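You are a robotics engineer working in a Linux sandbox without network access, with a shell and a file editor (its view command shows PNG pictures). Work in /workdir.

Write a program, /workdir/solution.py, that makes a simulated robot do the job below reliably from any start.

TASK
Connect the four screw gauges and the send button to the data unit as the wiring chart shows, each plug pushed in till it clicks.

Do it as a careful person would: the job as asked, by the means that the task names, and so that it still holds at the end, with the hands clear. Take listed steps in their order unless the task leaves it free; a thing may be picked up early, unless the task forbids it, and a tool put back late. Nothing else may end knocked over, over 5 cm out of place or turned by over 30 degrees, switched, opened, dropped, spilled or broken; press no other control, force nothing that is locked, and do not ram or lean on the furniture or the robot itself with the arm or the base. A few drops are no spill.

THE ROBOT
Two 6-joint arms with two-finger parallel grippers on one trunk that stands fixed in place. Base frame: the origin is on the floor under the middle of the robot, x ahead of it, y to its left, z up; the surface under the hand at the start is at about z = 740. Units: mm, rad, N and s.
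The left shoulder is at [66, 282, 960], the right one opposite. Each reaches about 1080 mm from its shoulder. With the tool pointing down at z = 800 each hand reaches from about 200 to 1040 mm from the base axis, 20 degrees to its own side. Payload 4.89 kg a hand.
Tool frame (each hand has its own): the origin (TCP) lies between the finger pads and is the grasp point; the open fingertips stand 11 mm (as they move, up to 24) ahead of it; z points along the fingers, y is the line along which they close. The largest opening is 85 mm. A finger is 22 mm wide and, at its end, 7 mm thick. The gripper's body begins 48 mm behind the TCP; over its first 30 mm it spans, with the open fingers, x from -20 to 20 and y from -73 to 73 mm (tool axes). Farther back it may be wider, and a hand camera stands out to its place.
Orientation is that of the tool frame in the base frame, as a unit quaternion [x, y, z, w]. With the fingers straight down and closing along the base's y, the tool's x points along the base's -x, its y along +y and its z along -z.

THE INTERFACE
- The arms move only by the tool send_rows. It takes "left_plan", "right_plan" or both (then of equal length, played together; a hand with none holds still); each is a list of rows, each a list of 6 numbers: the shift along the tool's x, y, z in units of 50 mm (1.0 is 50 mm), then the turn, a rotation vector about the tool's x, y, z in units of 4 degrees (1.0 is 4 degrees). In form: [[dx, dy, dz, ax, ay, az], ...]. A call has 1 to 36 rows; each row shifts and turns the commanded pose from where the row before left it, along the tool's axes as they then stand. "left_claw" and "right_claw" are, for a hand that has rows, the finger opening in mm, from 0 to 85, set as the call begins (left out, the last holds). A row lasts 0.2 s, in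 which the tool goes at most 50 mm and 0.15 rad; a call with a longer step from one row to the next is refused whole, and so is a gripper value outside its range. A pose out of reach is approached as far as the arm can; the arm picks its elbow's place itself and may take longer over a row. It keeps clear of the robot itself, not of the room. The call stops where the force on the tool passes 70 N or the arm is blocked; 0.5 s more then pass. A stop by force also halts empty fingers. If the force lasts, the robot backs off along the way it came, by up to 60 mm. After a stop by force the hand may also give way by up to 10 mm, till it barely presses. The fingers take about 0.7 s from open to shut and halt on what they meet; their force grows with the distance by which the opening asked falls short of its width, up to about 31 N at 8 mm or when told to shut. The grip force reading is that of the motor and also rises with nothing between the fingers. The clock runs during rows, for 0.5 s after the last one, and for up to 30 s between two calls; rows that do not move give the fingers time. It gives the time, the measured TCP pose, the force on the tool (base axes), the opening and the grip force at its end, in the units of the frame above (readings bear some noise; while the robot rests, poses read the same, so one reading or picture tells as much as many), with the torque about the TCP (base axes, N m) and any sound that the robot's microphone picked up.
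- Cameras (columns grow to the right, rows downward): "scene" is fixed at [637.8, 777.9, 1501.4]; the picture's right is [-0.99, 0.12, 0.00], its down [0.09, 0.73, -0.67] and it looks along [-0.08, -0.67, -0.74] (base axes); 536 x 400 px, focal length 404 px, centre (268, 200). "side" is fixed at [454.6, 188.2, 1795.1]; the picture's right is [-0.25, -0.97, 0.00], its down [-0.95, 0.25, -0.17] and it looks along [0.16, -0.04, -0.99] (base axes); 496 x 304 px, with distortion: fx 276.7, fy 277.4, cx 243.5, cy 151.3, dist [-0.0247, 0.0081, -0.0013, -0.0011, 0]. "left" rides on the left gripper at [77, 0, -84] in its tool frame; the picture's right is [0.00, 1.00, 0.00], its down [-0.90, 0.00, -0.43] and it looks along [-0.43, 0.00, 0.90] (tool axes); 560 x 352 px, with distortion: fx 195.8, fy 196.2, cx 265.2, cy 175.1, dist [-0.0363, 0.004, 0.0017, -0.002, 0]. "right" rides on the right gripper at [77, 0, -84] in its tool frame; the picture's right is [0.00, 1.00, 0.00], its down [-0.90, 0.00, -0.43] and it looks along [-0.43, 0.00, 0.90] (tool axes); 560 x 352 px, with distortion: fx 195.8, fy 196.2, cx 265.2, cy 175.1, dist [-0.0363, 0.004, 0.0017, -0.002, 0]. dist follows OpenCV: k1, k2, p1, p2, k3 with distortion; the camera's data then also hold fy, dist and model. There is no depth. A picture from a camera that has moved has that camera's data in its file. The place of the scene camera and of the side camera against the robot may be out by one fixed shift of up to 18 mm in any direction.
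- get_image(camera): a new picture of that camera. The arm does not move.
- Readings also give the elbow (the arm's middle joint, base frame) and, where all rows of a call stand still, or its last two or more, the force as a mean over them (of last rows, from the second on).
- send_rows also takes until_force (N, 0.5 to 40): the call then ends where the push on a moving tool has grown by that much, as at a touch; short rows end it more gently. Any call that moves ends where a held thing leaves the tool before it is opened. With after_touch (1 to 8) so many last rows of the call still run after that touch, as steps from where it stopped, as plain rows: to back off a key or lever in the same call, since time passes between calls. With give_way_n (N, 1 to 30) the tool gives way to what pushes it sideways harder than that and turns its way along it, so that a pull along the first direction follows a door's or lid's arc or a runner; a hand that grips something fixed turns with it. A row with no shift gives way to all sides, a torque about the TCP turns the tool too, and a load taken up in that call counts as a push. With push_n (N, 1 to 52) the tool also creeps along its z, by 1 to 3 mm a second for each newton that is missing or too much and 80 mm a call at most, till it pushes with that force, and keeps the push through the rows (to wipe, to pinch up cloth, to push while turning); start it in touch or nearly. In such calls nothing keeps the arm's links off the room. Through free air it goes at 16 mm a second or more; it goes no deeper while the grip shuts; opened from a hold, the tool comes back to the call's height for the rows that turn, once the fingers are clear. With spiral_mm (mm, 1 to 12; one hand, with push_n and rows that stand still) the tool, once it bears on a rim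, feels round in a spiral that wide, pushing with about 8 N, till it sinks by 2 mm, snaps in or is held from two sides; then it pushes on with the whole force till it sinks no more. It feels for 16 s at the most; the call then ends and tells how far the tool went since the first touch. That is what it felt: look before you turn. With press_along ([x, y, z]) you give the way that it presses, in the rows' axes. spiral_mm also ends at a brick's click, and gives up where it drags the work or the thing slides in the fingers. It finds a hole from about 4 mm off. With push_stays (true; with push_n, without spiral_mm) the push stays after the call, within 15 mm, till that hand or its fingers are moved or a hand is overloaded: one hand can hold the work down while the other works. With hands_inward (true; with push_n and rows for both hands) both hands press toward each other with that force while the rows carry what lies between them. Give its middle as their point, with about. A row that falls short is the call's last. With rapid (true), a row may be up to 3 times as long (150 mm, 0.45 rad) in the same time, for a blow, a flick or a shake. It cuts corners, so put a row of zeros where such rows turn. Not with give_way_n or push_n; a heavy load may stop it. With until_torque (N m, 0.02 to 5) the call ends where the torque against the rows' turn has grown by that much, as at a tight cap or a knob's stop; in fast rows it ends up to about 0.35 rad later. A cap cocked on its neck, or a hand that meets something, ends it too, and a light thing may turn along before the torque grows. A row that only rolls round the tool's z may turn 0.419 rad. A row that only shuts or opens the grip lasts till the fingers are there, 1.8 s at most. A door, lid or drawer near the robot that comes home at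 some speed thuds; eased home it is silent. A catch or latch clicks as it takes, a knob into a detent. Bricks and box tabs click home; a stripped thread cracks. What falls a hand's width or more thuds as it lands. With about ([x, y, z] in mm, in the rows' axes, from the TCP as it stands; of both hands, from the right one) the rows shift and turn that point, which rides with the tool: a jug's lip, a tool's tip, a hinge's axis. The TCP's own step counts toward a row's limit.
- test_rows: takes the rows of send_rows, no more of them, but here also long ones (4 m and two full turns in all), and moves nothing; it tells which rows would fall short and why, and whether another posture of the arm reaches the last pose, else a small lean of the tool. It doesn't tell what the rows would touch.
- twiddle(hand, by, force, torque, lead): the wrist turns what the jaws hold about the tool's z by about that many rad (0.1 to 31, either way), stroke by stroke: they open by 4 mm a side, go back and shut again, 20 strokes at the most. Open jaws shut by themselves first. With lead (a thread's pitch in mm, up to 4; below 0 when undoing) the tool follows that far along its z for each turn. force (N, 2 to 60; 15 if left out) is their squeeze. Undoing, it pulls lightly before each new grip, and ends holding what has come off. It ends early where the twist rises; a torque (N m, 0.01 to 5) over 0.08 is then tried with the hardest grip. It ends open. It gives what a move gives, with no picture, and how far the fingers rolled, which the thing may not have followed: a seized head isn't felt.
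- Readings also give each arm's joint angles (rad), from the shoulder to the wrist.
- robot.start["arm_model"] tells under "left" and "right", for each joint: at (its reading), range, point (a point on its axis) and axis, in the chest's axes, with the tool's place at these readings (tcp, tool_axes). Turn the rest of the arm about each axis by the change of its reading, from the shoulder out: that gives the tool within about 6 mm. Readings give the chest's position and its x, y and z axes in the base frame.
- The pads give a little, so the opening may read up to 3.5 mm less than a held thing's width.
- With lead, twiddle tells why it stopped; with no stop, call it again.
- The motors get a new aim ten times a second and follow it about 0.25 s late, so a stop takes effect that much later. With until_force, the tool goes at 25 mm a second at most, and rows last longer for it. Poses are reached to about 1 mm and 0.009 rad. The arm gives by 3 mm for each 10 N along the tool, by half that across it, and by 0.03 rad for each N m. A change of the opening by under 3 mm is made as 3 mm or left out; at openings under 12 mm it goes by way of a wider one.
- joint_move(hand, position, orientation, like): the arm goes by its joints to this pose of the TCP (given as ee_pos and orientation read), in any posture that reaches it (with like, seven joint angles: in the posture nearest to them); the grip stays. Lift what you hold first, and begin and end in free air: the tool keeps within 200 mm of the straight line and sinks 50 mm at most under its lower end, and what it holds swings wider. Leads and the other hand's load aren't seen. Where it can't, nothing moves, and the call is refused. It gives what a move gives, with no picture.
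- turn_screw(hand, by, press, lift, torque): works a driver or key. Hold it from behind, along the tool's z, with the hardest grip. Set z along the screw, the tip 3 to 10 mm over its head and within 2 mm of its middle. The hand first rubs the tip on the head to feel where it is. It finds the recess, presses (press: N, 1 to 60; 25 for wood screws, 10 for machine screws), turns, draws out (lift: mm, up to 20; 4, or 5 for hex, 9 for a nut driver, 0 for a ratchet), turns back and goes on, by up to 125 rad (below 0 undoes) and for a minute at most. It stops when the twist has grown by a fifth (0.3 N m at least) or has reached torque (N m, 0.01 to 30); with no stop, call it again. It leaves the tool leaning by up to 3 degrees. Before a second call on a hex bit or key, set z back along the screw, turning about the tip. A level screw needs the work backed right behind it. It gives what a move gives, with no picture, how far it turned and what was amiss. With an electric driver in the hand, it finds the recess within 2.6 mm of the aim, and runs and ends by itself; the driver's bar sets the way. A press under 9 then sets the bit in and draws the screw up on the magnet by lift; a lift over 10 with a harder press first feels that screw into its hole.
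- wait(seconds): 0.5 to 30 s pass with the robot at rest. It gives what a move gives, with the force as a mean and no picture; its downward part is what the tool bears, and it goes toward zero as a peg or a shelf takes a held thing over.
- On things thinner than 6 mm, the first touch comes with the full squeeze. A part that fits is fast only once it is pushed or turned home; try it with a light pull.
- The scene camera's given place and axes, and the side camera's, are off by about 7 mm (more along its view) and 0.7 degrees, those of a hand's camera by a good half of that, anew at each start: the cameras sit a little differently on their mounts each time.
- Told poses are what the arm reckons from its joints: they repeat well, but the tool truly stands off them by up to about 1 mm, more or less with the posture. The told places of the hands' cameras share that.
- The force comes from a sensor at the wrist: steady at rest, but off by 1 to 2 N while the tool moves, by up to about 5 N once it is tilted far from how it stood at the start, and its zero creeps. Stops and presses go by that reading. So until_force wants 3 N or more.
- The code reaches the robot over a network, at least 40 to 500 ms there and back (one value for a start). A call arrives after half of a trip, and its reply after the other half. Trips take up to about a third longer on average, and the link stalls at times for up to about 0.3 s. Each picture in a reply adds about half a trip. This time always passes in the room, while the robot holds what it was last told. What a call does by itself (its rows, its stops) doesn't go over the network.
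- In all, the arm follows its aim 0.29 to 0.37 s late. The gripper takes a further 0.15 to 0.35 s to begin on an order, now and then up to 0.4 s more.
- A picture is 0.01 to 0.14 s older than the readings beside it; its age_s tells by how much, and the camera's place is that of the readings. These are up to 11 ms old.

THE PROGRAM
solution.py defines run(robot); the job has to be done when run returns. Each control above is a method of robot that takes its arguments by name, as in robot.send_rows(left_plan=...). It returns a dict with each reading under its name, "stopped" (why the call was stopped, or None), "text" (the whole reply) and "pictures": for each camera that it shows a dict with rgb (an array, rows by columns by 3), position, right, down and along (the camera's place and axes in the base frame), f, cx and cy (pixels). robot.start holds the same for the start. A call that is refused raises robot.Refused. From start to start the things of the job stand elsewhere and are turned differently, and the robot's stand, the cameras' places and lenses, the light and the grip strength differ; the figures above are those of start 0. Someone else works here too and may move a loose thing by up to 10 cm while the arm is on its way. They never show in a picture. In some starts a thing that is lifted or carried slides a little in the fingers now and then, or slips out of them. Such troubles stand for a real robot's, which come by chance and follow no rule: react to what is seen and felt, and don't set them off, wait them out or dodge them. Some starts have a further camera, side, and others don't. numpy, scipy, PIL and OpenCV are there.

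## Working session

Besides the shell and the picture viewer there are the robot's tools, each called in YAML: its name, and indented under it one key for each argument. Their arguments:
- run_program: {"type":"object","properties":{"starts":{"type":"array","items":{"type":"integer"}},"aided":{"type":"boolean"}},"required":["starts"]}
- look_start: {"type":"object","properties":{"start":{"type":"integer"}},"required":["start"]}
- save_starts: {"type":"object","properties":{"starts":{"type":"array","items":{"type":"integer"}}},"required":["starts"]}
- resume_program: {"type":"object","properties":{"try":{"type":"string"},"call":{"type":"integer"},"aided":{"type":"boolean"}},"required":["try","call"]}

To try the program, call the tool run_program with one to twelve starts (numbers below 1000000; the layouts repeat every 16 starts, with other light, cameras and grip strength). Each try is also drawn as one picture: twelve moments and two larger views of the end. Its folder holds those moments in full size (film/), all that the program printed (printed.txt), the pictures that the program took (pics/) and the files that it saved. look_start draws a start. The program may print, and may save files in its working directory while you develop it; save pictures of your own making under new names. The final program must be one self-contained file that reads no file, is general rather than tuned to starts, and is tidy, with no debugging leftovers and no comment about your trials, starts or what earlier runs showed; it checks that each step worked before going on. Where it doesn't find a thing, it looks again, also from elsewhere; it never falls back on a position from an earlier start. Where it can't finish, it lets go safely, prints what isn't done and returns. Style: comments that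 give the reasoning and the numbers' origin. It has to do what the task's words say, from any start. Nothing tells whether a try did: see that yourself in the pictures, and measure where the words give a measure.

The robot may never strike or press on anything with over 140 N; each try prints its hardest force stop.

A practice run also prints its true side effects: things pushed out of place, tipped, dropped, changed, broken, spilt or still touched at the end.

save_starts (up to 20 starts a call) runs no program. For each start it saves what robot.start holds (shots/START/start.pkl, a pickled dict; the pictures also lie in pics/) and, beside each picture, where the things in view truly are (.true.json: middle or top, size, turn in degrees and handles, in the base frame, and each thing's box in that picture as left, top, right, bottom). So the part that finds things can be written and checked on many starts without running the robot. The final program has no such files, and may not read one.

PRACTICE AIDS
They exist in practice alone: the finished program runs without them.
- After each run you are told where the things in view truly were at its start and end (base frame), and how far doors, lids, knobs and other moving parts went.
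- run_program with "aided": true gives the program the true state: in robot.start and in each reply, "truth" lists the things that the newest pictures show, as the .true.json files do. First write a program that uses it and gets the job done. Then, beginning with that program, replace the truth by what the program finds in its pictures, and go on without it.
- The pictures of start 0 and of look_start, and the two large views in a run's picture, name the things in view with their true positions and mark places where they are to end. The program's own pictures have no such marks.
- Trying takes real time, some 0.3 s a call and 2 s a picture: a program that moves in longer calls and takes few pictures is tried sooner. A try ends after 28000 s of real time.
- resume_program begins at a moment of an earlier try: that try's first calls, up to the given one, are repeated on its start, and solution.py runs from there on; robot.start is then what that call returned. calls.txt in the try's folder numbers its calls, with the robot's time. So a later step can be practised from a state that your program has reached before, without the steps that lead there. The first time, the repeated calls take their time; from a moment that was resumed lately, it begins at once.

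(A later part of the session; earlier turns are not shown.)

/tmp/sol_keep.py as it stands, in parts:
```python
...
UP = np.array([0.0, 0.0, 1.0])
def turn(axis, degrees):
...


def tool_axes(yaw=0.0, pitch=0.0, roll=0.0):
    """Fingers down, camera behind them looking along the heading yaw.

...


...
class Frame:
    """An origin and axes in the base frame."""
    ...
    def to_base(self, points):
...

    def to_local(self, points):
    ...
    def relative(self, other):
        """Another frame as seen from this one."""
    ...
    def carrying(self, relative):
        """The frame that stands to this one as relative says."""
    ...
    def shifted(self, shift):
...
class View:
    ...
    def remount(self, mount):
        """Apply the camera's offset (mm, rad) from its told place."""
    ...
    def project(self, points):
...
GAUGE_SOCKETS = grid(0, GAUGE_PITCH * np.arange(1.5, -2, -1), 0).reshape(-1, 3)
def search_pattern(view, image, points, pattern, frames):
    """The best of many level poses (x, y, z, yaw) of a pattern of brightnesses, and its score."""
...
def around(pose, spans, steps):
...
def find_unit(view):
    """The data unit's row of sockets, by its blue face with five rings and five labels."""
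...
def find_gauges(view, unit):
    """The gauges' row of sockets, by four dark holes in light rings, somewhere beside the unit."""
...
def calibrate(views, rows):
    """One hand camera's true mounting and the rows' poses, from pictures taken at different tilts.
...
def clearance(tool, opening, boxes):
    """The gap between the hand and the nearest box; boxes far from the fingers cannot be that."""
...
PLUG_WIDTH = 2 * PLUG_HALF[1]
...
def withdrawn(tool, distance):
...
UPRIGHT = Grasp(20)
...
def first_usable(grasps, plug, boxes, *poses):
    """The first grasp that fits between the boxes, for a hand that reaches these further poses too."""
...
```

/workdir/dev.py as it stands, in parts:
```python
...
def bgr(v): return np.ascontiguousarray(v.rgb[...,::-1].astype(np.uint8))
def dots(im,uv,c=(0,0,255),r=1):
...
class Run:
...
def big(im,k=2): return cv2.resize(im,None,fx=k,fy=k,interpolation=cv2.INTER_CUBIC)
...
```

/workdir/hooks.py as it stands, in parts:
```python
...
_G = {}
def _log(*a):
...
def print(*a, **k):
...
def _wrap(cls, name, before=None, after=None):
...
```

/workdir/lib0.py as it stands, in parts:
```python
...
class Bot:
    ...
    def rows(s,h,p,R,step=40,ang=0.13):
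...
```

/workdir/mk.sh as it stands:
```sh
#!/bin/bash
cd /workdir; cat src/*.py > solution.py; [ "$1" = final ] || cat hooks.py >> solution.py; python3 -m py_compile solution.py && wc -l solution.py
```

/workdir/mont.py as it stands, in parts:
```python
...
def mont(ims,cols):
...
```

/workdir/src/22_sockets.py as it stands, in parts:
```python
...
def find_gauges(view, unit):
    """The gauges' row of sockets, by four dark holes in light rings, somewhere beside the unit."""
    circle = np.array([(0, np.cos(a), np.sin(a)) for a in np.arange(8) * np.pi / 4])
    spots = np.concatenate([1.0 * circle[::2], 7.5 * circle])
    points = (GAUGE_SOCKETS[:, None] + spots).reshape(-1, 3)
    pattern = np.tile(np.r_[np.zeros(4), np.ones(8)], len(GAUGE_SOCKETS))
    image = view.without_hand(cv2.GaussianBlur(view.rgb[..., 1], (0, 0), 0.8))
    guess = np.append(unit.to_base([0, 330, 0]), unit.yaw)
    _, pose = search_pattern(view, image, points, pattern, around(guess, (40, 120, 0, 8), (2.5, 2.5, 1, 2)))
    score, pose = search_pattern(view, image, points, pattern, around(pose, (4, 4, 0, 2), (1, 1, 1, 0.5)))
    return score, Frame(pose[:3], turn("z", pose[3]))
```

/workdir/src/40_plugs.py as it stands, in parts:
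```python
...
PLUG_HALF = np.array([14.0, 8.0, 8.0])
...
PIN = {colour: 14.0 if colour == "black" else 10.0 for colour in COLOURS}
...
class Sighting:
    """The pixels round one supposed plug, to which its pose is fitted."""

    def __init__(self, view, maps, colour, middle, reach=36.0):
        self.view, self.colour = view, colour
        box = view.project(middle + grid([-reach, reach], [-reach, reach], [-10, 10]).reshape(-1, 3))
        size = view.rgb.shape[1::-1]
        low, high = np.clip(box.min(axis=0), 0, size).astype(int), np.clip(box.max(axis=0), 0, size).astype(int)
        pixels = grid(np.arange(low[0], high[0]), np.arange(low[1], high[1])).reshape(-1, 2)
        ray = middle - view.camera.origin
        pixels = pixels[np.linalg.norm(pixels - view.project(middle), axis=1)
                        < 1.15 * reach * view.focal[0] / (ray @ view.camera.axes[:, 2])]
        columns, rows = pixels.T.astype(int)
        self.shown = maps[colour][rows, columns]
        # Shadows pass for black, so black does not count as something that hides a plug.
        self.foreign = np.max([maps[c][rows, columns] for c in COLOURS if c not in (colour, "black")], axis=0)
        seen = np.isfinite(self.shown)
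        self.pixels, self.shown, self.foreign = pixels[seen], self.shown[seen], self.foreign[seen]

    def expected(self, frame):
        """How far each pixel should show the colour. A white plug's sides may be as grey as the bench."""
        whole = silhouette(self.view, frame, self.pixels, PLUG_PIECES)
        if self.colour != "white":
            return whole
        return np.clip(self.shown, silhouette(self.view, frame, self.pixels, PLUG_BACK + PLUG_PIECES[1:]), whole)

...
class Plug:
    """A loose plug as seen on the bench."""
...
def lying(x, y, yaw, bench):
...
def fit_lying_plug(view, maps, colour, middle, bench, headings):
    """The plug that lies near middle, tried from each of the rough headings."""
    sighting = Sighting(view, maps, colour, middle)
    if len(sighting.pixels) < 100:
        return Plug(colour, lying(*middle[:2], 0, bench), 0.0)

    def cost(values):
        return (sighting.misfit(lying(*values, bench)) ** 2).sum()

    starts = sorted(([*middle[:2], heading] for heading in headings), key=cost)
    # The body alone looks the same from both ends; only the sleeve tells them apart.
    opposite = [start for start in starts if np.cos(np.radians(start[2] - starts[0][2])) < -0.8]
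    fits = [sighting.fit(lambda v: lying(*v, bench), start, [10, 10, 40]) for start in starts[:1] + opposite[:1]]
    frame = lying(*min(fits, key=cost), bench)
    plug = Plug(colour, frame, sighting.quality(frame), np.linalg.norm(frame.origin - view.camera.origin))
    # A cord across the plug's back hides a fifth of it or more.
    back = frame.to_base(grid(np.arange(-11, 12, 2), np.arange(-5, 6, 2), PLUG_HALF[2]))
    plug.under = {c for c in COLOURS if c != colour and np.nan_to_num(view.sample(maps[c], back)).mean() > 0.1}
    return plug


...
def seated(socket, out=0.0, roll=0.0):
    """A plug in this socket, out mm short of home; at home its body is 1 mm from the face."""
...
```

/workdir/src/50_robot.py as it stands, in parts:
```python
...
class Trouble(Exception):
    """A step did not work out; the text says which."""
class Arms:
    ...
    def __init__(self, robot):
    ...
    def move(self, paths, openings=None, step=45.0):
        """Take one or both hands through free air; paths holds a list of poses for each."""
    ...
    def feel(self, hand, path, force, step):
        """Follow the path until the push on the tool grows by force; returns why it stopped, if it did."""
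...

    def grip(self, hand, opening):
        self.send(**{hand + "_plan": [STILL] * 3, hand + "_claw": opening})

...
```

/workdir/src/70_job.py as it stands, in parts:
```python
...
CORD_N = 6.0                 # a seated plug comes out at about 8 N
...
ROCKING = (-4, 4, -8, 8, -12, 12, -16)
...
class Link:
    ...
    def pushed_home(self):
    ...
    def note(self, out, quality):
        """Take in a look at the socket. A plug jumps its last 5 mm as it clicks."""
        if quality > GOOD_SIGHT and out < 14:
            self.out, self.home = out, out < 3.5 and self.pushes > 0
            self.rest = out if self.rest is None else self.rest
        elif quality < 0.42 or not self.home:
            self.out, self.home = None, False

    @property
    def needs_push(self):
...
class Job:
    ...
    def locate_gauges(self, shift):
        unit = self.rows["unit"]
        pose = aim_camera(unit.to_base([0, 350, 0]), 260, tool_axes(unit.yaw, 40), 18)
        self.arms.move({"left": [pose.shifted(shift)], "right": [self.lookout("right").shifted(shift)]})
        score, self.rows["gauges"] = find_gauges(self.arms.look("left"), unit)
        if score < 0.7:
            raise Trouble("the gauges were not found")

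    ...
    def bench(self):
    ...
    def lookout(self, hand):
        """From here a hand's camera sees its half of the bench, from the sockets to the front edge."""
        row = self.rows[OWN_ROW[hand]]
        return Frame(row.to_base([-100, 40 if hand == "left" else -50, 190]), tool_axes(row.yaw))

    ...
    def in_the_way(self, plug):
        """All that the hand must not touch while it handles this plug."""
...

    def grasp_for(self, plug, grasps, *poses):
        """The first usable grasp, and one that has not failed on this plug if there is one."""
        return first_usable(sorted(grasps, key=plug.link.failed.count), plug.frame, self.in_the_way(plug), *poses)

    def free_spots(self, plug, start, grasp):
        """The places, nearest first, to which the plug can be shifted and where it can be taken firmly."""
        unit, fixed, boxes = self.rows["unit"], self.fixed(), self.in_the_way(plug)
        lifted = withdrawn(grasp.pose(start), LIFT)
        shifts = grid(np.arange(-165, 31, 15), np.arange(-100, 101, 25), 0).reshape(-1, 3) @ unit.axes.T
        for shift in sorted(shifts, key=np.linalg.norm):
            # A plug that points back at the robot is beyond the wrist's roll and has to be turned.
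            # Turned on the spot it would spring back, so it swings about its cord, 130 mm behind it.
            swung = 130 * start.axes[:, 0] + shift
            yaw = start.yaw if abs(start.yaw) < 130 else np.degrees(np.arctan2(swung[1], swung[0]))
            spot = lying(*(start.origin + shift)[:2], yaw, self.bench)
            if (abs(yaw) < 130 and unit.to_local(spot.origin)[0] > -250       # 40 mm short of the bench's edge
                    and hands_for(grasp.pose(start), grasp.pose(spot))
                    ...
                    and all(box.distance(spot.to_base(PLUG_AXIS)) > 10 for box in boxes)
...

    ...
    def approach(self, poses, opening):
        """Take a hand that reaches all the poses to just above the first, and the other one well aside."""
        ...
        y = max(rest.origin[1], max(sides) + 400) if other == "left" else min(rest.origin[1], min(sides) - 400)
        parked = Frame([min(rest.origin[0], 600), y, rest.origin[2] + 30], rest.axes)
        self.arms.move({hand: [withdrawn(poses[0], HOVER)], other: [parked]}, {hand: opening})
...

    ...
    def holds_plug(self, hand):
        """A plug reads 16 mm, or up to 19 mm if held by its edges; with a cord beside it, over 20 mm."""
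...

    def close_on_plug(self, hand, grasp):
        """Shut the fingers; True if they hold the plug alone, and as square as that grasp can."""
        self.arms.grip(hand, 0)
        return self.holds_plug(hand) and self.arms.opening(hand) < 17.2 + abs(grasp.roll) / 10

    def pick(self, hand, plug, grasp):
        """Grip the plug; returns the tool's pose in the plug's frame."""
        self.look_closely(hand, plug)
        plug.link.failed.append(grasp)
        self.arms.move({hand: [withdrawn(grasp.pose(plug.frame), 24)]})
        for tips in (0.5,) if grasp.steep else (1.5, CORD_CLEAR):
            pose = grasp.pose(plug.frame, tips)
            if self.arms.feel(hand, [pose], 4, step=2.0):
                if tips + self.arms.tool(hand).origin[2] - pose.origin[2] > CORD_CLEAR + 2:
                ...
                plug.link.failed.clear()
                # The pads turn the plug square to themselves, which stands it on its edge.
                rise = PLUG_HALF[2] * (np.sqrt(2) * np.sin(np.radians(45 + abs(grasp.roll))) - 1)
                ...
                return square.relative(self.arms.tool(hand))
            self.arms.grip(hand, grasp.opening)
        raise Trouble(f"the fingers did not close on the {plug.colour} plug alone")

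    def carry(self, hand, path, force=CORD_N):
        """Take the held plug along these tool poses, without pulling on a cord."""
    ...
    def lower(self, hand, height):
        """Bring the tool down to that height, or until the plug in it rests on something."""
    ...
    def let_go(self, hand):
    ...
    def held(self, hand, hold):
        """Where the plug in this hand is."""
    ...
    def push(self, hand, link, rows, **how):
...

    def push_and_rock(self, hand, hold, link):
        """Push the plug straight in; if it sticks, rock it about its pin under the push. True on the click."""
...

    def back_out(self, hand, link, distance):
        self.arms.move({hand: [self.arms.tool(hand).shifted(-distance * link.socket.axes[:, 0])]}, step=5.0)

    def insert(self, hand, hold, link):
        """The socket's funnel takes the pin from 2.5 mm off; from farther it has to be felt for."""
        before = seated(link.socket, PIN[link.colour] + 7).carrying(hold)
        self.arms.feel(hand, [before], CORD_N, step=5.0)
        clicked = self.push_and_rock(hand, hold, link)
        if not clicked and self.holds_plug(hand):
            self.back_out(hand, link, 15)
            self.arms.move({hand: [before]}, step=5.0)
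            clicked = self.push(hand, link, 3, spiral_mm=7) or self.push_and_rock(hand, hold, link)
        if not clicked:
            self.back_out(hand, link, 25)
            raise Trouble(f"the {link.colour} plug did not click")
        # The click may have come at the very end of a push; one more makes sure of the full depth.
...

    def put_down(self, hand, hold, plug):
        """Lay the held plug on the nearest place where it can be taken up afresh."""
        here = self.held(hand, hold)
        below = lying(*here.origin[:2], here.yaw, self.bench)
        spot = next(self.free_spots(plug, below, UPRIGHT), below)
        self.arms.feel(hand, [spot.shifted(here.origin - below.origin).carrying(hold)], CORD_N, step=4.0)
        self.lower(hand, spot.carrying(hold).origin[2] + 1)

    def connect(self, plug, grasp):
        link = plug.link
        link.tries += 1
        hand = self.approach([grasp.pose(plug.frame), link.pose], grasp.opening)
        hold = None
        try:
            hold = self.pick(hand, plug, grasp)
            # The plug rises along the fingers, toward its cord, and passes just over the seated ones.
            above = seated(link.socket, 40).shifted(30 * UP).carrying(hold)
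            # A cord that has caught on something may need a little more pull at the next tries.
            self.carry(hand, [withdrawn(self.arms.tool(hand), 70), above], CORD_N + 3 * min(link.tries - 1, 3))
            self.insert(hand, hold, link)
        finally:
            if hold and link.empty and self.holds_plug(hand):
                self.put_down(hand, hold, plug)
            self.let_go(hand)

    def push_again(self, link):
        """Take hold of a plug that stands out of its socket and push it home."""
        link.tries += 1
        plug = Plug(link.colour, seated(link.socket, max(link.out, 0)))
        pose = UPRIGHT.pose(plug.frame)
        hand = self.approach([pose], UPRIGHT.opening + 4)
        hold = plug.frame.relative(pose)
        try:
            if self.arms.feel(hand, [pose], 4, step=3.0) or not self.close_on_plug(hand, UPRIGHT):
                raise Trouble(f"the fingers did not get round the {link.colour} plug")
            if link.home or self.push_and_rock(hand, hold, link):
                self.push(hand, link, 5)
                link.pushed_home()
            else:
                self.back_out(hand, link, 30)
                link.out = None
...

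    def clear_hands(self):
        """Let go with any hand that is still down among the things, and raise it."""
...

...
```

```bash
cd /workdir && python3 - <<'E'
p='src/70_job.py';s=open(p).read()
def rep(a,b):
    global s
    assert a in s,a
    s=s.replace(a,b,1)
def between(a,b,new):
    global s
    i=s.index(a);j=s.index(b,i);s=s[:i]+new+s[j:]
rep('''            self.out, self.home = out, out < 3.5 and self.pushes > 0
            self.rest = out if self.rest is None else self.rest
''','''            self.rest = out if self.rest is None else self.rest
            # What a second push does not change is the camera's own error.
            error = np.clip(self.rest, 0, 2.5) if self.pushes > 1 else 0
            self.out, self.home = out, out - error < 3.5 and self.pushes > 0
''')
rep('''-50, 190]), tool_axes(row.yaw))''','''-50, 210]), tool_axes(row.yaw))''')
rep('''row.to_base([-100, 40 if''','''row.to_base([-95, 40 if''')
rep('rest.origin[2] + 30]','rest.origin[2] + 10]')
between('    def grasp_for(','    def free_spots','''    def grasp_for(self, plug, grasps, *poses):
        """The first usable grasp, and one unlike those that have failed on this plug if there is one."""
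        def failures(grasp):
            return sum(failed.pitch == grasp.pitch and abs(failed.roll - grasp.roll) < 8 for failed in plug.link.failed)

        return first_usable(sorted(grasps, key=failures), plug.frame, self.in_the_way(plug), *poses)

''')
between('    def close_on_plug(','    def pick(','''    def close_on_plug(self, hand, grasp):
        """Close the fingers; True if they hold the plug alone, and as square as that grasp can.

        A cord that is squeezed hard against a plug shoots out and jolts the arm. So the fingers
        close lightly, which lets a cord slip away, and squeeze only once they read a bare plug.
        """
        for opening in (18.5, 14.5) if grasp.steep else (19, 16):
            self.arms.grip(hand, opening)
        if not grasp.steep and self.arms.opening(hand) < 18.2:
            self.arms.grip(hand, 0)
        return self.holds_plug(hand) and self.arms.opening(hand) < 17.2 + abs(grasp.roll) / 10

''')
between('''                # The pads turn the plug square''','''            self.arms.grip(hand, grasp.opening)
        raise''','''                # The pads centre the plug and turn it square to themselves, which stands it on its edge.
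                tool = self.arms.tool(hand)
                rise = PLUG_HALF[2] * (np.sqrt(2) * np.sin(np.radians(45 + abs(grasp.roll))) - 1)
                middle = tool.to_base(tool.to_local(plug.frame.origin + rise * UP) * [1, 0, 1])
                return Frame(middle, plug.frame.axes @ turn("x", grasp.roll)).relative(tool)
''')
rep('''            self.arms.grip(hand, 0)
            if not 1.5 < self.arms.opening(hand) < 7:''','''            self.arms.grip(hand, 1)
            if not 2.5 < self.arms.opening(hand) < 7:''')
between('    def push_and_rock(','    def back_out','''    def rock(self, hand, hold, link):
        """Rock a plug that sticks in its socket about its pin, under the push. True on the click."""
        start = self.held(hand, hold)
        pin = np.array([PLUG_HALF[0] + PIN[link.colour] - 3, 0, 0])
        fixed = self.fixed(but=link)
        for angle in ROCKING:
            axes = start.axes @ turn("y", angle)
            now, home = (Frame(plug.to_base(pin) - axes @ pin, axes).carrying(hold)
                         for plug in (self.held(hand, hold), seated(link.socket)))
            if self.holds_plug(hand) and clearance(home, PLUG_WIDTH, fixed) > 1:
                self.arms.move({hand: [now]})
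                if self.arms.clicked or self.push(hand, link, 4):
                    return True
        return False

''')
between('    def insert(','        if not clicked:\n            self.back_out(hand, link, 25)','''    def insert(self, hand, hold, link):
        """The socket's funnel takes the pin from 2.5 mm off; from farther it has to be felt for."""
        before = seated(link.socket, PIN[link.colour] + 7).carrying(hold)
        self.arms.feel(hand, [before], CORD_N, step=5.0)
        self.arms.settle(hand, before)
        clicked = self.push(hand, link, 10)
        if not clicked and self.holds_plug(hand):
            self.back_out(hand, link, 12)
            self.arms.settle(hand, before)
            clicked = (self.push(hand, link, 3, spiral_mm=7) or self.push(hand, link, 5)
                       or self.rock(hand, hold, link))
''')
between('    def put_down(','    def clear_hands','''    def put_down(self, hand, hold, plug):
        """Lay the held plug on the nearest place where it can be taken up afresh."""
        here = self.held(hand, hold)
        below = lying(*here.origin[:2], here.yaw, self.bench)
        spot = next(self.free_spots(plug, below, UPRIGHT), below)
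        self.arms.feel(hand, [spot.shifted(here.origin - below.origin).carrying(hold)], CORD_N, step=4.0)
        self.lower(hand, spot.carrying(hold).origin[2] + 1)

    def release(self, hand, hold, plug):
        """Let go of a plug; one that has not gone into its socket is first laid down."""
        if hold and plug.link.empty and self.holds_plug(hand):
            self.put_down(hand, hold, plug)
        self.let_go(hand)

    def connect(self, plug, grasp):
        link = plug.link
        link.tries += 1
        hand = self.approach([grasp.pose(plug.frame), link.pose], grasp.opening)
        hold = None
        try:
            hold = self.pick(hand, plug, grasp)
            # The plug rises along the fingers, toward its cord, and passes just over the seated ones.
            above = seated(link.socket, 40).shifted(30 * UP).carrying(hold)
            # A cord that has caught on something may need a little more pull at the next tries.
            self.carry(hand, [withdrawn(self.arms.tool(hand), 70), above], CORD_N + 3 * min(link.tries - 1, 3))
            self.insert(hand, hold, link)
        finally:
            self.release(hand, hold, plug)

    def push_again(self, link):
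        """Push a plug home that stands out a little; one that stands out far is put in anew, for its click."""
        link.tries += 1
        plug = Plug(link.colour, seated(link.socket, max(link.out, 0)))
        plug.link = link
        pose = UPRIGHT.pose(plug.frame)
        hold = plug.frame.relative(pose)
        hand = self.approach([pose], UPRIGHT.opening + 4)
        try:
            if self.arms.feel(hand, [pose], 4, step=3.0) or not self.close_on_plug(hand, UPRIGHT):
                raise Trouble(f"the fingers did not get round the {link.colour} plug")
            if self.push(hand, link, 5) or link.home:
                self.push(hand, link, 3)
                link.pushed_home()
            else:
                self.back_out(hand, link, 20)
                link.out = None
                self.insert(hand, hold, link)
        finally:
            self.release(hand, hold, plug)

''')
open(p,'w').write(s)

p='src/50_robot.py';s=open(p).read()
rep('''    def grip(self''','''    def settle(self, hand, pose):
        """A move ends up to 1.5 mm off; a short second one takes most of that out."""
        for _ in range(2):
            if np.linalg.norm(self.tool(hand).origin - pose.origin) > 0.6:
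                self.move({hand: [pose]}, step=5.0)

    def grip(self''')
open(p,'w').write(s)

p='src/40_plugs.py';s=open(p).read()
rep('''    def __init__(self, view, maps, colour, middle, reach=36.0):
        self.view, self.colour = view, colour
''','''    def __init__(self, view, maps, colour, middle, reach, faint_sides=False):
        self.view, self.faint_sides = view, faint_sides
''')
rep('''        """How far each pixel should show the colour. A white plug's sides may be as grey as the bench."""''','''        """How far each pixel should show the colour; faint sides may show it or not."""''')
rep('''        if self.colour != "white":''','''        if not self.faint_sides:''')
rep('''    sighting = Sighting(view, maps, colour, middle)
''','''    # The sides of a white plug can be as grey as the bench that it lies on.
    sighting = Sighting(view, maps, colour, middle, 36, faint_sides=colour == "white")
''')
open(p,'w').write(s)
E
cat >> hooks.py <<'E'
_wrap(Arms, 'settle', before=lambda s, h, p: _G.__setitem__('e0', s.tool(h).origin - p.origin), after=lambda s, r, h, p: _log('   settle', _G['e0'], s.tool(h).origin - p.origin))
E
./mk.sh; cat > t_g.py <<'E'
from dev import *
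for f in sorted(sum([glob.glob(f'runs/{r}_start*/views.pkl') for r in sys.argv[1:]],[])):
    R=Run(f.split('/')[1]);z=np.zeros(6)
    a,b=R[0],R[1];a.remount(z);b.remount(z)
    s,U=find_unit(a);g,G=find_gauges(b,U)
    print(f[5:-10],'%.2f %.2f'%(s,g),(U.origin-R.U.origin).round(0),round(U.yaw),(G.origin-R.rows['gauges'].origin).round(0),round(G.yaw))
E
python3 t_g.py 016 021
```

```text
1587 solution.py
016_start32 0.99 1.00 [ 5.  1. -0.] 0 [ 2. -2. -0.] 0
016_start37 0.99 0.98 [11. -1.  1.] 0 [ 3. -0. -0.] 0
016_start39 0.92 0.99 [ 3.  4. -1.] -1 [ 7. -4. -1.] 0
016_start41 0.97 0.99 [ 1. -2. -0.] 0 [-2. -3. -0.] 0
016_start44 0.99 0.90 [1. 3. 1.] 0 [-2.  0. -0.] 0
016_start47 0.99 0.99 [ 4. -5. -0.] -1 [ 3. -5.  0.] 0
021_start49 0.99 0.99 [ 3. -4. -0.] 0 [ 6. -5. -1.] 0
021_start50 0.94 0.63 [4. 2. 0.] -1 [22. -0. -1.] 7
021_start51 0.98 0.93 [12.  2. -0.] 0 [-2. -6. -0.] 0
021_start52 0.99 0.91 [ 5. -5. -1.] -1 [-6. -4. -0.] 0
021_start54 0.93 0.98 [-4.  5.  0.] -2 [ 2. -4. -1.] 0
021_start56 0.98 0.88 [-0. -3. -0.] -1 [-8.  3. -1.] 0
021_start58 0.98 1.00 [ 5. -6.  0.] 0 [ 1. -2. -2.] 0
021_start59 0.99 1.00 [17.  2. -1.] 0 [ 2. -1. -1.] 0
021_start61 0.98 0.99 [-4.  5. -1.] -1 [-2. -2. -0.] 1
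021_start62 0.99 1.00 [4. 1. 0.] 0 [ 1. -6. -1.] 0
```

```bash
cd /workdir && python3 - <<'E'
from dev import *
R=Run('021_start50');ims=[]
for i in (1,2):
    b=R[i];G=R.rows['gauges'];uv=b.project(G.to_base(GAUGE_SOCKETS))
    b.remount(np.zeros(6));g,F=find_gauges(b,R.U);print(g,F.origin-G.origin,F.yaw)
    im=big(bgr(b)[:290],1.7);dots(im,(uv+.5)*1.7,(0,255,0),1);dots(im,(b.project(F.to_base(GAUGE_SOCKETS))+.5)*1.7,(0,0,255),1);ims.append(im)
    print(R.U.to_local(G.origin))
cv2.imwrite('v/a.png',mont(ims,2))
E
```

```text
0.5849501594144166 [-35.52   0.47  -0.92] -0.06757265360859283
[ -0.98 331.03   0.92]
0.7076025617609982 [11.98 -8.53 -0.92] -2.0675726536085928
[ -0.98 331.03   0.92]
```

View /workdir/v/a.png

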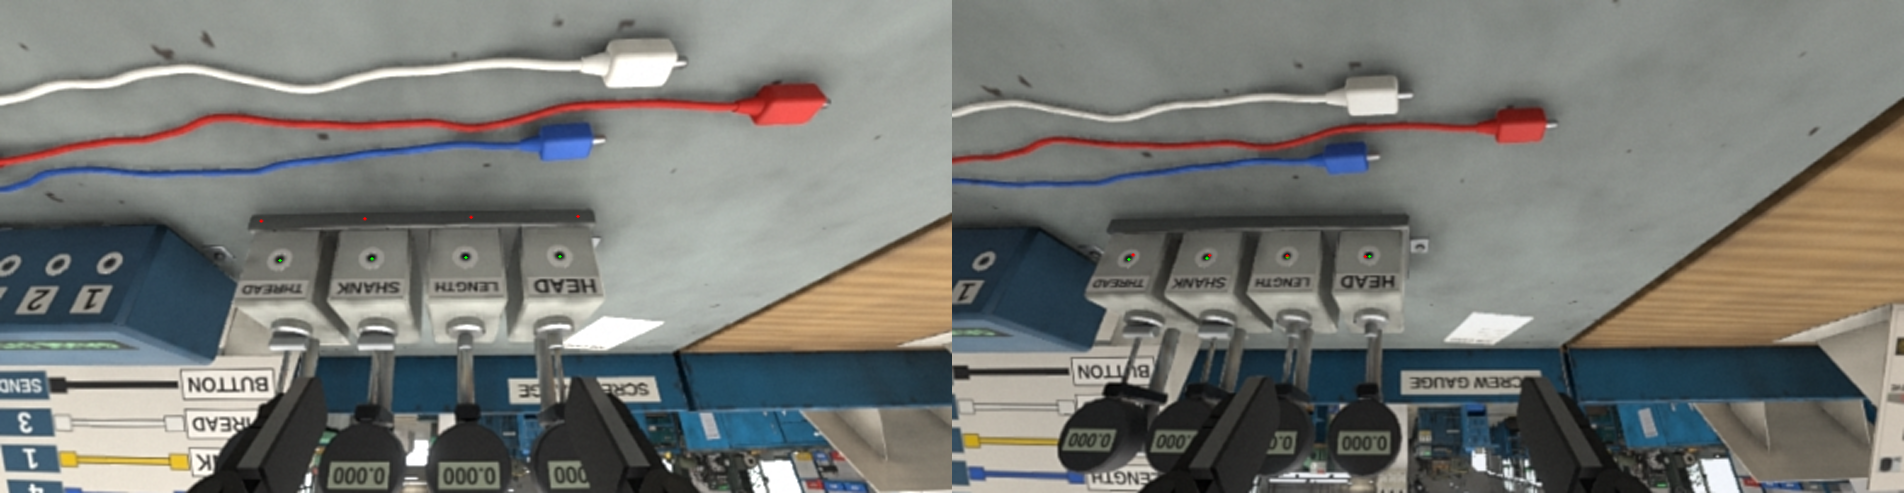

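```bash
cd /workdir && python3 - <<'E'
p='src/22_sockets.py';s=open(p).read()
s=s.replace('''    _, pose = search_pattern(view, image, points, pattern, around(guess, (40, 120, 0, 8), (2.5, 2.5, 1, 2)))
    score, pose = search_pattern(view, image, points, pattern, around(pose, (4, 4, 0, 2), (1, 1, 1, 0.5)))
''','''    # The height is left free as well: it takes up the camera's error along its view.
    _, pose = search_pattern(view, image, points, pattern, around(guess, (40, 120, 12, 7.5), (2.5, 2.5, 4, 1.5)))
    score, pose = search_pattern(view, image, points, pattern, around(pose, (4, 4, 3, 1.5), (1, 1, 1, 0.5)))
''')
open(p,'w').write(s)
E
cat > t_g.py <<'E'
from dev import *
for f in sorted(sum([glob.glob(f'runs/{r}_start*/views.pkl') for r in sys.argv[1:]],[])):
    R=Run(f.split('/')[1]);z=np.zeros(6)
    a,b=R[0],R[1];a.remount(z);b.remount(z);t=time.time()
    s,U=find_unit(a);g,G=find_gauges(b,U);t=time.time()-t
    n=sum(m['tag']=='prep' for m in R.meta)
    V=[R[i] for i in range(n-16,n-2) if R.meta[i]['hand']=='left']
    m,rows=calibrate(V,dict(unit=U,gauges=G))
    print(f[5:-10],'%.2f %.2f'%(s,g),(G.origin-R.rows['gauges'].origin).round(0),round(G.yaw),'%.1fs'%t,(rows['gauges'].origin-R.rows['gauges'].origin).round(1))
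E
python3 t_g.py 015 016 021
```

```text
015_start16 0.98 1.00 [-3.  0.  0.] 0 3.3s [ 0. -0. -0.]
015_start21 0.98 1.00 [-0. -1.  1.] 0 2.8s [0. 0. 0.]
015_start23 0.91 1.00 [ 2. -4. -7.] 1 2.7s [ 0.  0. -0.]
015_start25 0.99 1.00 [2. 3. 1.] 0 3.0s [-0.  0. -0.]
015_start28 0.98 0.99 [ 1. -2. -3.] 1 2.7s [-0. -0.  0.]
015_start31 0.98 1.00 [-6.  3. -1.] 1 3.0s [ 0.  0. -0.]
016_start32 0.99 1.00 [ 3. -2. -1.] 0 3.0s [ 0. -0.  0.]
016_start37 0.99 1.00 [-0. -0.  3.] 0 3.3s [-0.  0.  0.]
016_start39 0.92 0.99 [ 9. -5. -3.] 0 3.6s [-0. -0. -0.]
016_start41 0.97 1.00 [-1. -3. -1.] 0 3.2s [ 0.  0. -0.]
016_start44 0.99 1.00 [ 4. -0. -5.] 0 3.5s [ 0.  0. -0.]
016_start47 0.99 0.99 [ 3. -5.  0.] 0 4.0s [0. 0. 0.]
021_start49 0.99 1.00 [ 4. -5.  1.] 0 3.5s [ 0. -0.  0.]
021_start50 0.94 1.00 [ 1. -3.  7.] 0 3.5s [-0. -0.  0.]
021_start51 0.98 0.99 [-6. -5.  4.] 0 4.0s [-0. -0. -0.]
021_start52 0.99 0.99 [-1. -4. -5.] 0 3.2s [ 0.  0. -0.]
021_start54 0.93 0.99 [ 5. -5. -4.] 0 2.9s [ 0. -0.  0.]
021_start56 0.98 1.00 [-3.  3. -6.] 0 2.5s [ 0. -0.  0.]
021_start58 0.98 1.00 [ 0. -2. -1.] 0 3.0s [-0. -0.  0.]
021_start59 0.99 1.00 [ 2. -1. -1.] 0 2.9s [0. 0. 0.]
021_start61 0.98 0.99 [ 0. -2. -1.] 0 2.9s [0. 0. 0.]
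021_start62 0.99 1.00 [ 2. -6. -2.] 0 2.9s [-0.  0. -0.]
```

```bash
cd /workdir && sed -i 's/        if score < 0.7:/        if score < 0.85:/' src/70_job.py && cat > perturb.py <<'E'
_PE = [(3.5,0,0),(0,3.5,0),(0,0,8),(-3.5,0,0),(0,-3.5,0),(0,0,-8),(3,3,0),(-3,-3,5),(5,0,0)]
_pick = Job.pick
def _pk2(self, hand, plug, grasp):
    hold = _pick(self, hand, plug, grasp)
    if plug.link.tries == 1 and not hasattr(plug.link, 'pe') and _PE:
        plug.link.pe = y, z, a = _PE.pop(0)
        _log('   PERTURB', y, z, a)
        hold = Frame([0, y, z], turn('y', a)).carrying(hold)
    return hold
Job.pick = _pk2
E
./mk.sh; cat perturb.py >> solution.py
```

```text
1588 solution.py
```

run_program:
  starts: [75,64]
  aided: true

```text
start 75: the program ran to its end; ended at 486 s after 242 calls; force stops 0; side effects: none; picture: runs/025_start75/film.png
truly, at the start (base frame, mm): red lead middle [590.0, 192.0, 743.0]; red plug middle [593.0, 445.0, 748.0], turned -90.0 degrees; red plug middle [583.0, -62.0, 748.0], turned -80.0 degrees; blue lead middle [689.0, 132.0, 743.0]; blue plug middle [688.0, 395.0, 748.0], turned -71.0 degrees; blue plug middle [690.0, -132.0, 748.0], turned -81.0 degrees; yellow lead middle [576.0, 56.0, 745.0]; yellow plug middle [541.0, 246.0, 748.0], turned 1.0 degrees; yellow plug middle [606.0, -135.0, 748.0], turned 152.0 degrees; white lead middle [593.0, 91.0, 744.0]; white plug middle [621.0, 289.0, 748.0], turned -154.0 degrees; white plug middle [545.0, -105.0, 748.0], turned -117.0 degrees; black lead middle [657.0, -253.0, 743.0]; black plug middle [650.0, -146.0, 748.0], turned 83.0 degrees
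truly, at the end (base frame, mm): red lead middle [663.0, 178.0, 762.0]; red plug middle [743.0, 379.0, 785.0], turned 97.0 degrees; red plug middle [743.0, -10.0, 785.0], turned 123.0 degrees; blue lead middle [666.0, 105.0, 758.0]; blue plug middle [744.0, 310.0, 785.0], turned 67.0 degrees; blue plug middle [744.0, -99.0, 785.0], turned 0.0 degrees; yellow lead middle [665.0, 116.0, 764.0]; yellow plug middle [743.0, 240.0, 786.0], turned -155.0 degrees; yellow plug middle [744.0, 33.0, 785.0], turned 90.0 degrees; white lead middle [666.0, 81.0, 761.0]; white plug middle [743.0, 170.0, 785.0], turned -89.0 degrees; white plug middle [744.0, -55.0, 785.0], turned 98.0 degrees; black lead middle [672.0, -207.0, 756.0]; black plug middle [746.0, -143.0, 785.0], turned -103.0 degrees; wiring chart middle [1011.0, -90.0, 908.0], turned -102.0 degrees
All plugs clicked and are seen to sit in their sockets.
t 486.0 pics 56 pushes 33 shifts None tries [1, 1, 1, 1, 1, 1, 1, 1, 1] cpu 31

start 64: the program ran to its end; ended at 566 s after 252 calls; force stops 0; side effects: none; picture: runs/025_start64/film.png
truly, at the start (base frame, mm): red lead middle [544.0, 222.0, 743.0]; red plug middle [550.0, 476.0, 748.0], turned -92.0 degrees; red plug middle [539.0, -31.0, 748.0], turned -81.0 degrees; blue lead middle [632.0, 216.0, 743.0]; blue plug middle [631.0, 480.0, 748.0], turned -71.0 degrees; blue plug middle [633.0, -48.0, 748.0], turned -81.0 degrees; yellow lead middle [484.0, 170.0, 743.0]; yellow plug middle [494.0, 364.0, 748.0], turned -111.0 degrees; yellow plug middle [474.0, -23.0, 748.0], turned -40.0 degrees; white lead middle [667.0, 130.0, 743.0]; white plug middle [649.0, 333.0, 748.0], turned -74.0 degrees; white plug middle [684.0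, -73.0, 748.0], turned -78.0 degrees; black lead middle [611.0, -237.0, 743.0]; black plug middle [586.0, -147.0, 748.0], turned 62.0 degrees; wiring chart middle [940.0, -89.0, 908.0], turned -105.0 degrees
truly, at the end (base frame, mm): red lead middle [614.0, 234.0, 766.0]; red plug middle [694.0, 430.0, 784.0], turned 12.0 degrees; red plug middle [694.0, 39.0, 785.0], turned 13.0 degrees; blue lead middle [616.0, 155.0, 759.0]; blue plug middle [693.0, 359.0, 785.0], turned 137.0 degrees; blue plug middle [694.0, -49.0, 785.0], turned -69.0 degrees; yellow lead middle [603.0, 183.0, 769.0]; yellow plug middle [693.0, 290.0, 786.0], turned 148.0 degrees; yellow plug middle [693.0, 83.0, 786.0], turned 27.0 degrees; white lead middle [602.0, 105.0, 762.0]; white plug middle [694.0, 220.0, 785.0], turned 170.0 degrees; white plug middle [693.0, -5.0, 785.0], turned 64.0 degrees; black lead middle [620.0, -155.0, 761.0]; black plug middle [696.0, -93.0, 785.0], turned 113.0 degrees; wiring chart middle [940.0, -89.0, 908.0], turned -105.0 degrees
All plugs clicked and are seen to sit in their sockets.
t 565.0 pics 59 pushes 36 shifts 1 tries [1, 1, 1, 1, 1, 1, 1, 1, 1] cpu 38
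```

```bash
cd /workdir && for r in 025_start75 025_start64; do grep "PERTURB\|push_n\|snap\|settle" runs/$r/log.txt | python3 -c "
import sys,re
o=''
for l in sys.stdin:
    if 'PERTURB' in l: print(o);o=l.strip()[7:].strip()+': '
    elif 'settle' in l: o+=re.sub(r' +',' ',l.split('settle')[1].strip())+' '
    else: o+=('S' if 'spiral' in l else 'P' if 'push_n' in l else 'r')+('!' if 'snap' in l else '')+' '
print(o)"; done; grep -h "_claw': 1[4-9]" runs/025_start64/log.txt | sed 's/.*_claw.: //; s/}.* w / /' | tr '\n' ';'; grep SURVEY runs/025_*/log.txt | tail -2 | sed 's/.*||//'; grep -h SURVEY runs/025_start75/log.txt | tail -1 | sed 's/.*||//'
```

```text
PERTURB 3.5 0 0: [ 0.5 -0.4 0.2] [-0.1 -0.1 0.7] P [ 5.3 -0.2 0.1] [-0.1 0.1 0.3] S! P 
PERTURB 0 3.5 0: [-0.3 0.9 0.3] [ 0.5 -0.1 -0. ] P! P 
PERTURB 0 0 8: [ 0.5 0.5 -0.1] [ 0.3 -0.3 -0.2] P [ 2.1 -0.6 -0.6] [-0.2 -0.4 0.3] S P P P P r! P 
PERTURB -3.5 0 0: [ 0.2 -0.3 -0.6] [-0.8 0. 0.2] P! P 
PERTURB 0 -3.5 0: [-0.6 -0.2 0.4] [0.6 0.2 0.2] P [-1.7 0.1 -0.6] [-0.1 0.4 0.1] S! P 
PERTURB 0 0 -8: [-0.3 0.8 0.3] [ 0.6 0.2 -0.7] P [ 2.4 0.2 -0.4] [ 0.2 0.1 -0.3] S! P 
PERTURB 3 3 0: [ 0.5 -0.6 -0.7] [-0.5 -0.2 0.1] P [0.7 0.3 0.1] [-1. -0.2 0.3] S P P! P 
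PERTURB -3 -3 5: [-0.3 0.1 0.3] [-0.3 0.1 0.3] P [ 3.7 -0.2 -0.3] [-0.1 -0.1 -0.5] S P P r! P 
PERTURB 5 0 0: [ 0.1 0.2 -0.8] [0.3 0.3 0.3] P [4.3 0.5 0.1] [-0.6 0.2 0.5] S! P 

PERTURB 3.5 0 0: [ 0.1 -1. 0.5] [-0.1 0.4 0.3] P [ 5.7 0.6 -0.4] [-0.2 0.3 0.1] S P P P P P r! P 
PERTURB 0 3.5 0: [ 0. 0.6 -0.5] [-0.2 -0.1 0.3] P [ 1.5 -0.1 -0.3] [ 0.2 -0.7 -0.5] S! P 
PERTURB 0 0 8: [-0.3 0.1 -0.3] [-0.3 0.1 -0.3] P [ 2.9 0.2 -0.4] [-0.3 0.4 -0.1] S P P P r! P 
PERTURB -3.5 0 0: [-0.3 -0.2 0.1] [-0.3 -0.2 0.1] P [ 3.9 0. -0.8] [ 0. 0.6 -0.7] S! P 
PERTURB 0 -3.5 0: [-0.8 -0.6 -0.2] [ 0.3 0.3 -0.3] P [-1.8 0.5 0.3] [ 0.1 -0.4 0.4] S! P 
PERTURB 0 0 -8: [-0.1 -0.3 -0.2] [-0.1 -0.3 -0.2] P [ 5.3 -0.6 -0.4] [-0.2 0.3 0.2] S P! P 
PERTURB 3 3 0: [ 0.4 -0.2 0.1] [ 0.4 -0.2 0.1] P! P 
PERTURB -3 -3 5: [ 0. -0.1 -0.1] [ 0. -0.1 -0.1] P [ 0.9 -0. 0.1] [-0.4 0.3 0.1] S P r! P 
PERTURB 5 0 0: [ 0.1 -0.1 -0.7] [ 0. -0.1 -0.5] P [ 3.4 0.3 -0.2] [-0.1 0.3 -0.5] S! P 
18.5 18.5 g 0.6   ;14.5 18.5 g 17.4   ;19 18.5 g 0.1   ;16 16.1 g 1.5   ;19 18.7 g 0.0   ;16 16.1 g 0.1   ;19 19.1 g 0.0   ;16 16.1 g 0.0   ;19 18.7 g 0.0   ;16 16.1 g 0.0   ;19 18.7 g 0.1   ;16 16.1 g 0.9   ;19 19.1 g 0.2   ;16 16.1 g 0.1   ;19 18.7 g 0.1   ;16 16.1 g 0.5   ;19 19.1 g 0.0   ;16 16.5 g 0.1   ;19 18.7 g 0.0   ;16 16.1 g 0.2   ; redg:-0.8/88 blug:-0.0/87 whig:0.5/77 yelu:-0.0/92 redu:0.6/84 whiu:-0.2/82 bluu:0.0/86 blau:-1.5/66
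 redg:-0.9/84 blug:0.7/85 yelg:0.4/87 whig:1.2/76 yelu:0.2/91 redu:0.5/82 whiu:-0.0/80 bluu:0.2/86 blau:-1.5/66
 redg:-0.9/84 blug:0.7/85 yelg:0.4/87 whig:1.2/76 yelu:0.2/91 redu:0.5/82 whiu:-0.0/80 bluu:0.2/86 blau:-1.5/66
```

```bash
cd /workdir && python3 - <<'E'
p='src/70_job.py';s=open(p).read()
s=s.replace('''        self.arms.settle(hand, before)
        clicked = self.push(hand, link, 10)''','''        clicked = self.push(hand, link, 10)''')
s=s.replace('''            self.arms.settle(hand, before)
''','''            self.arms.move({hand: [before]}, step=5.0)
''')
open(p,'w').write(s)
p='src/50_robot.py';s=open(p).read()
i=s.index('    def settle');j=s.index('    def grip');s=s[:i]+s[j:]
open(p,'w').write(s)
E
sed -i '/_wrap(Arms, .settle./d' hooks.py; ./mk.sh
```

```text
1580 solution.py
```

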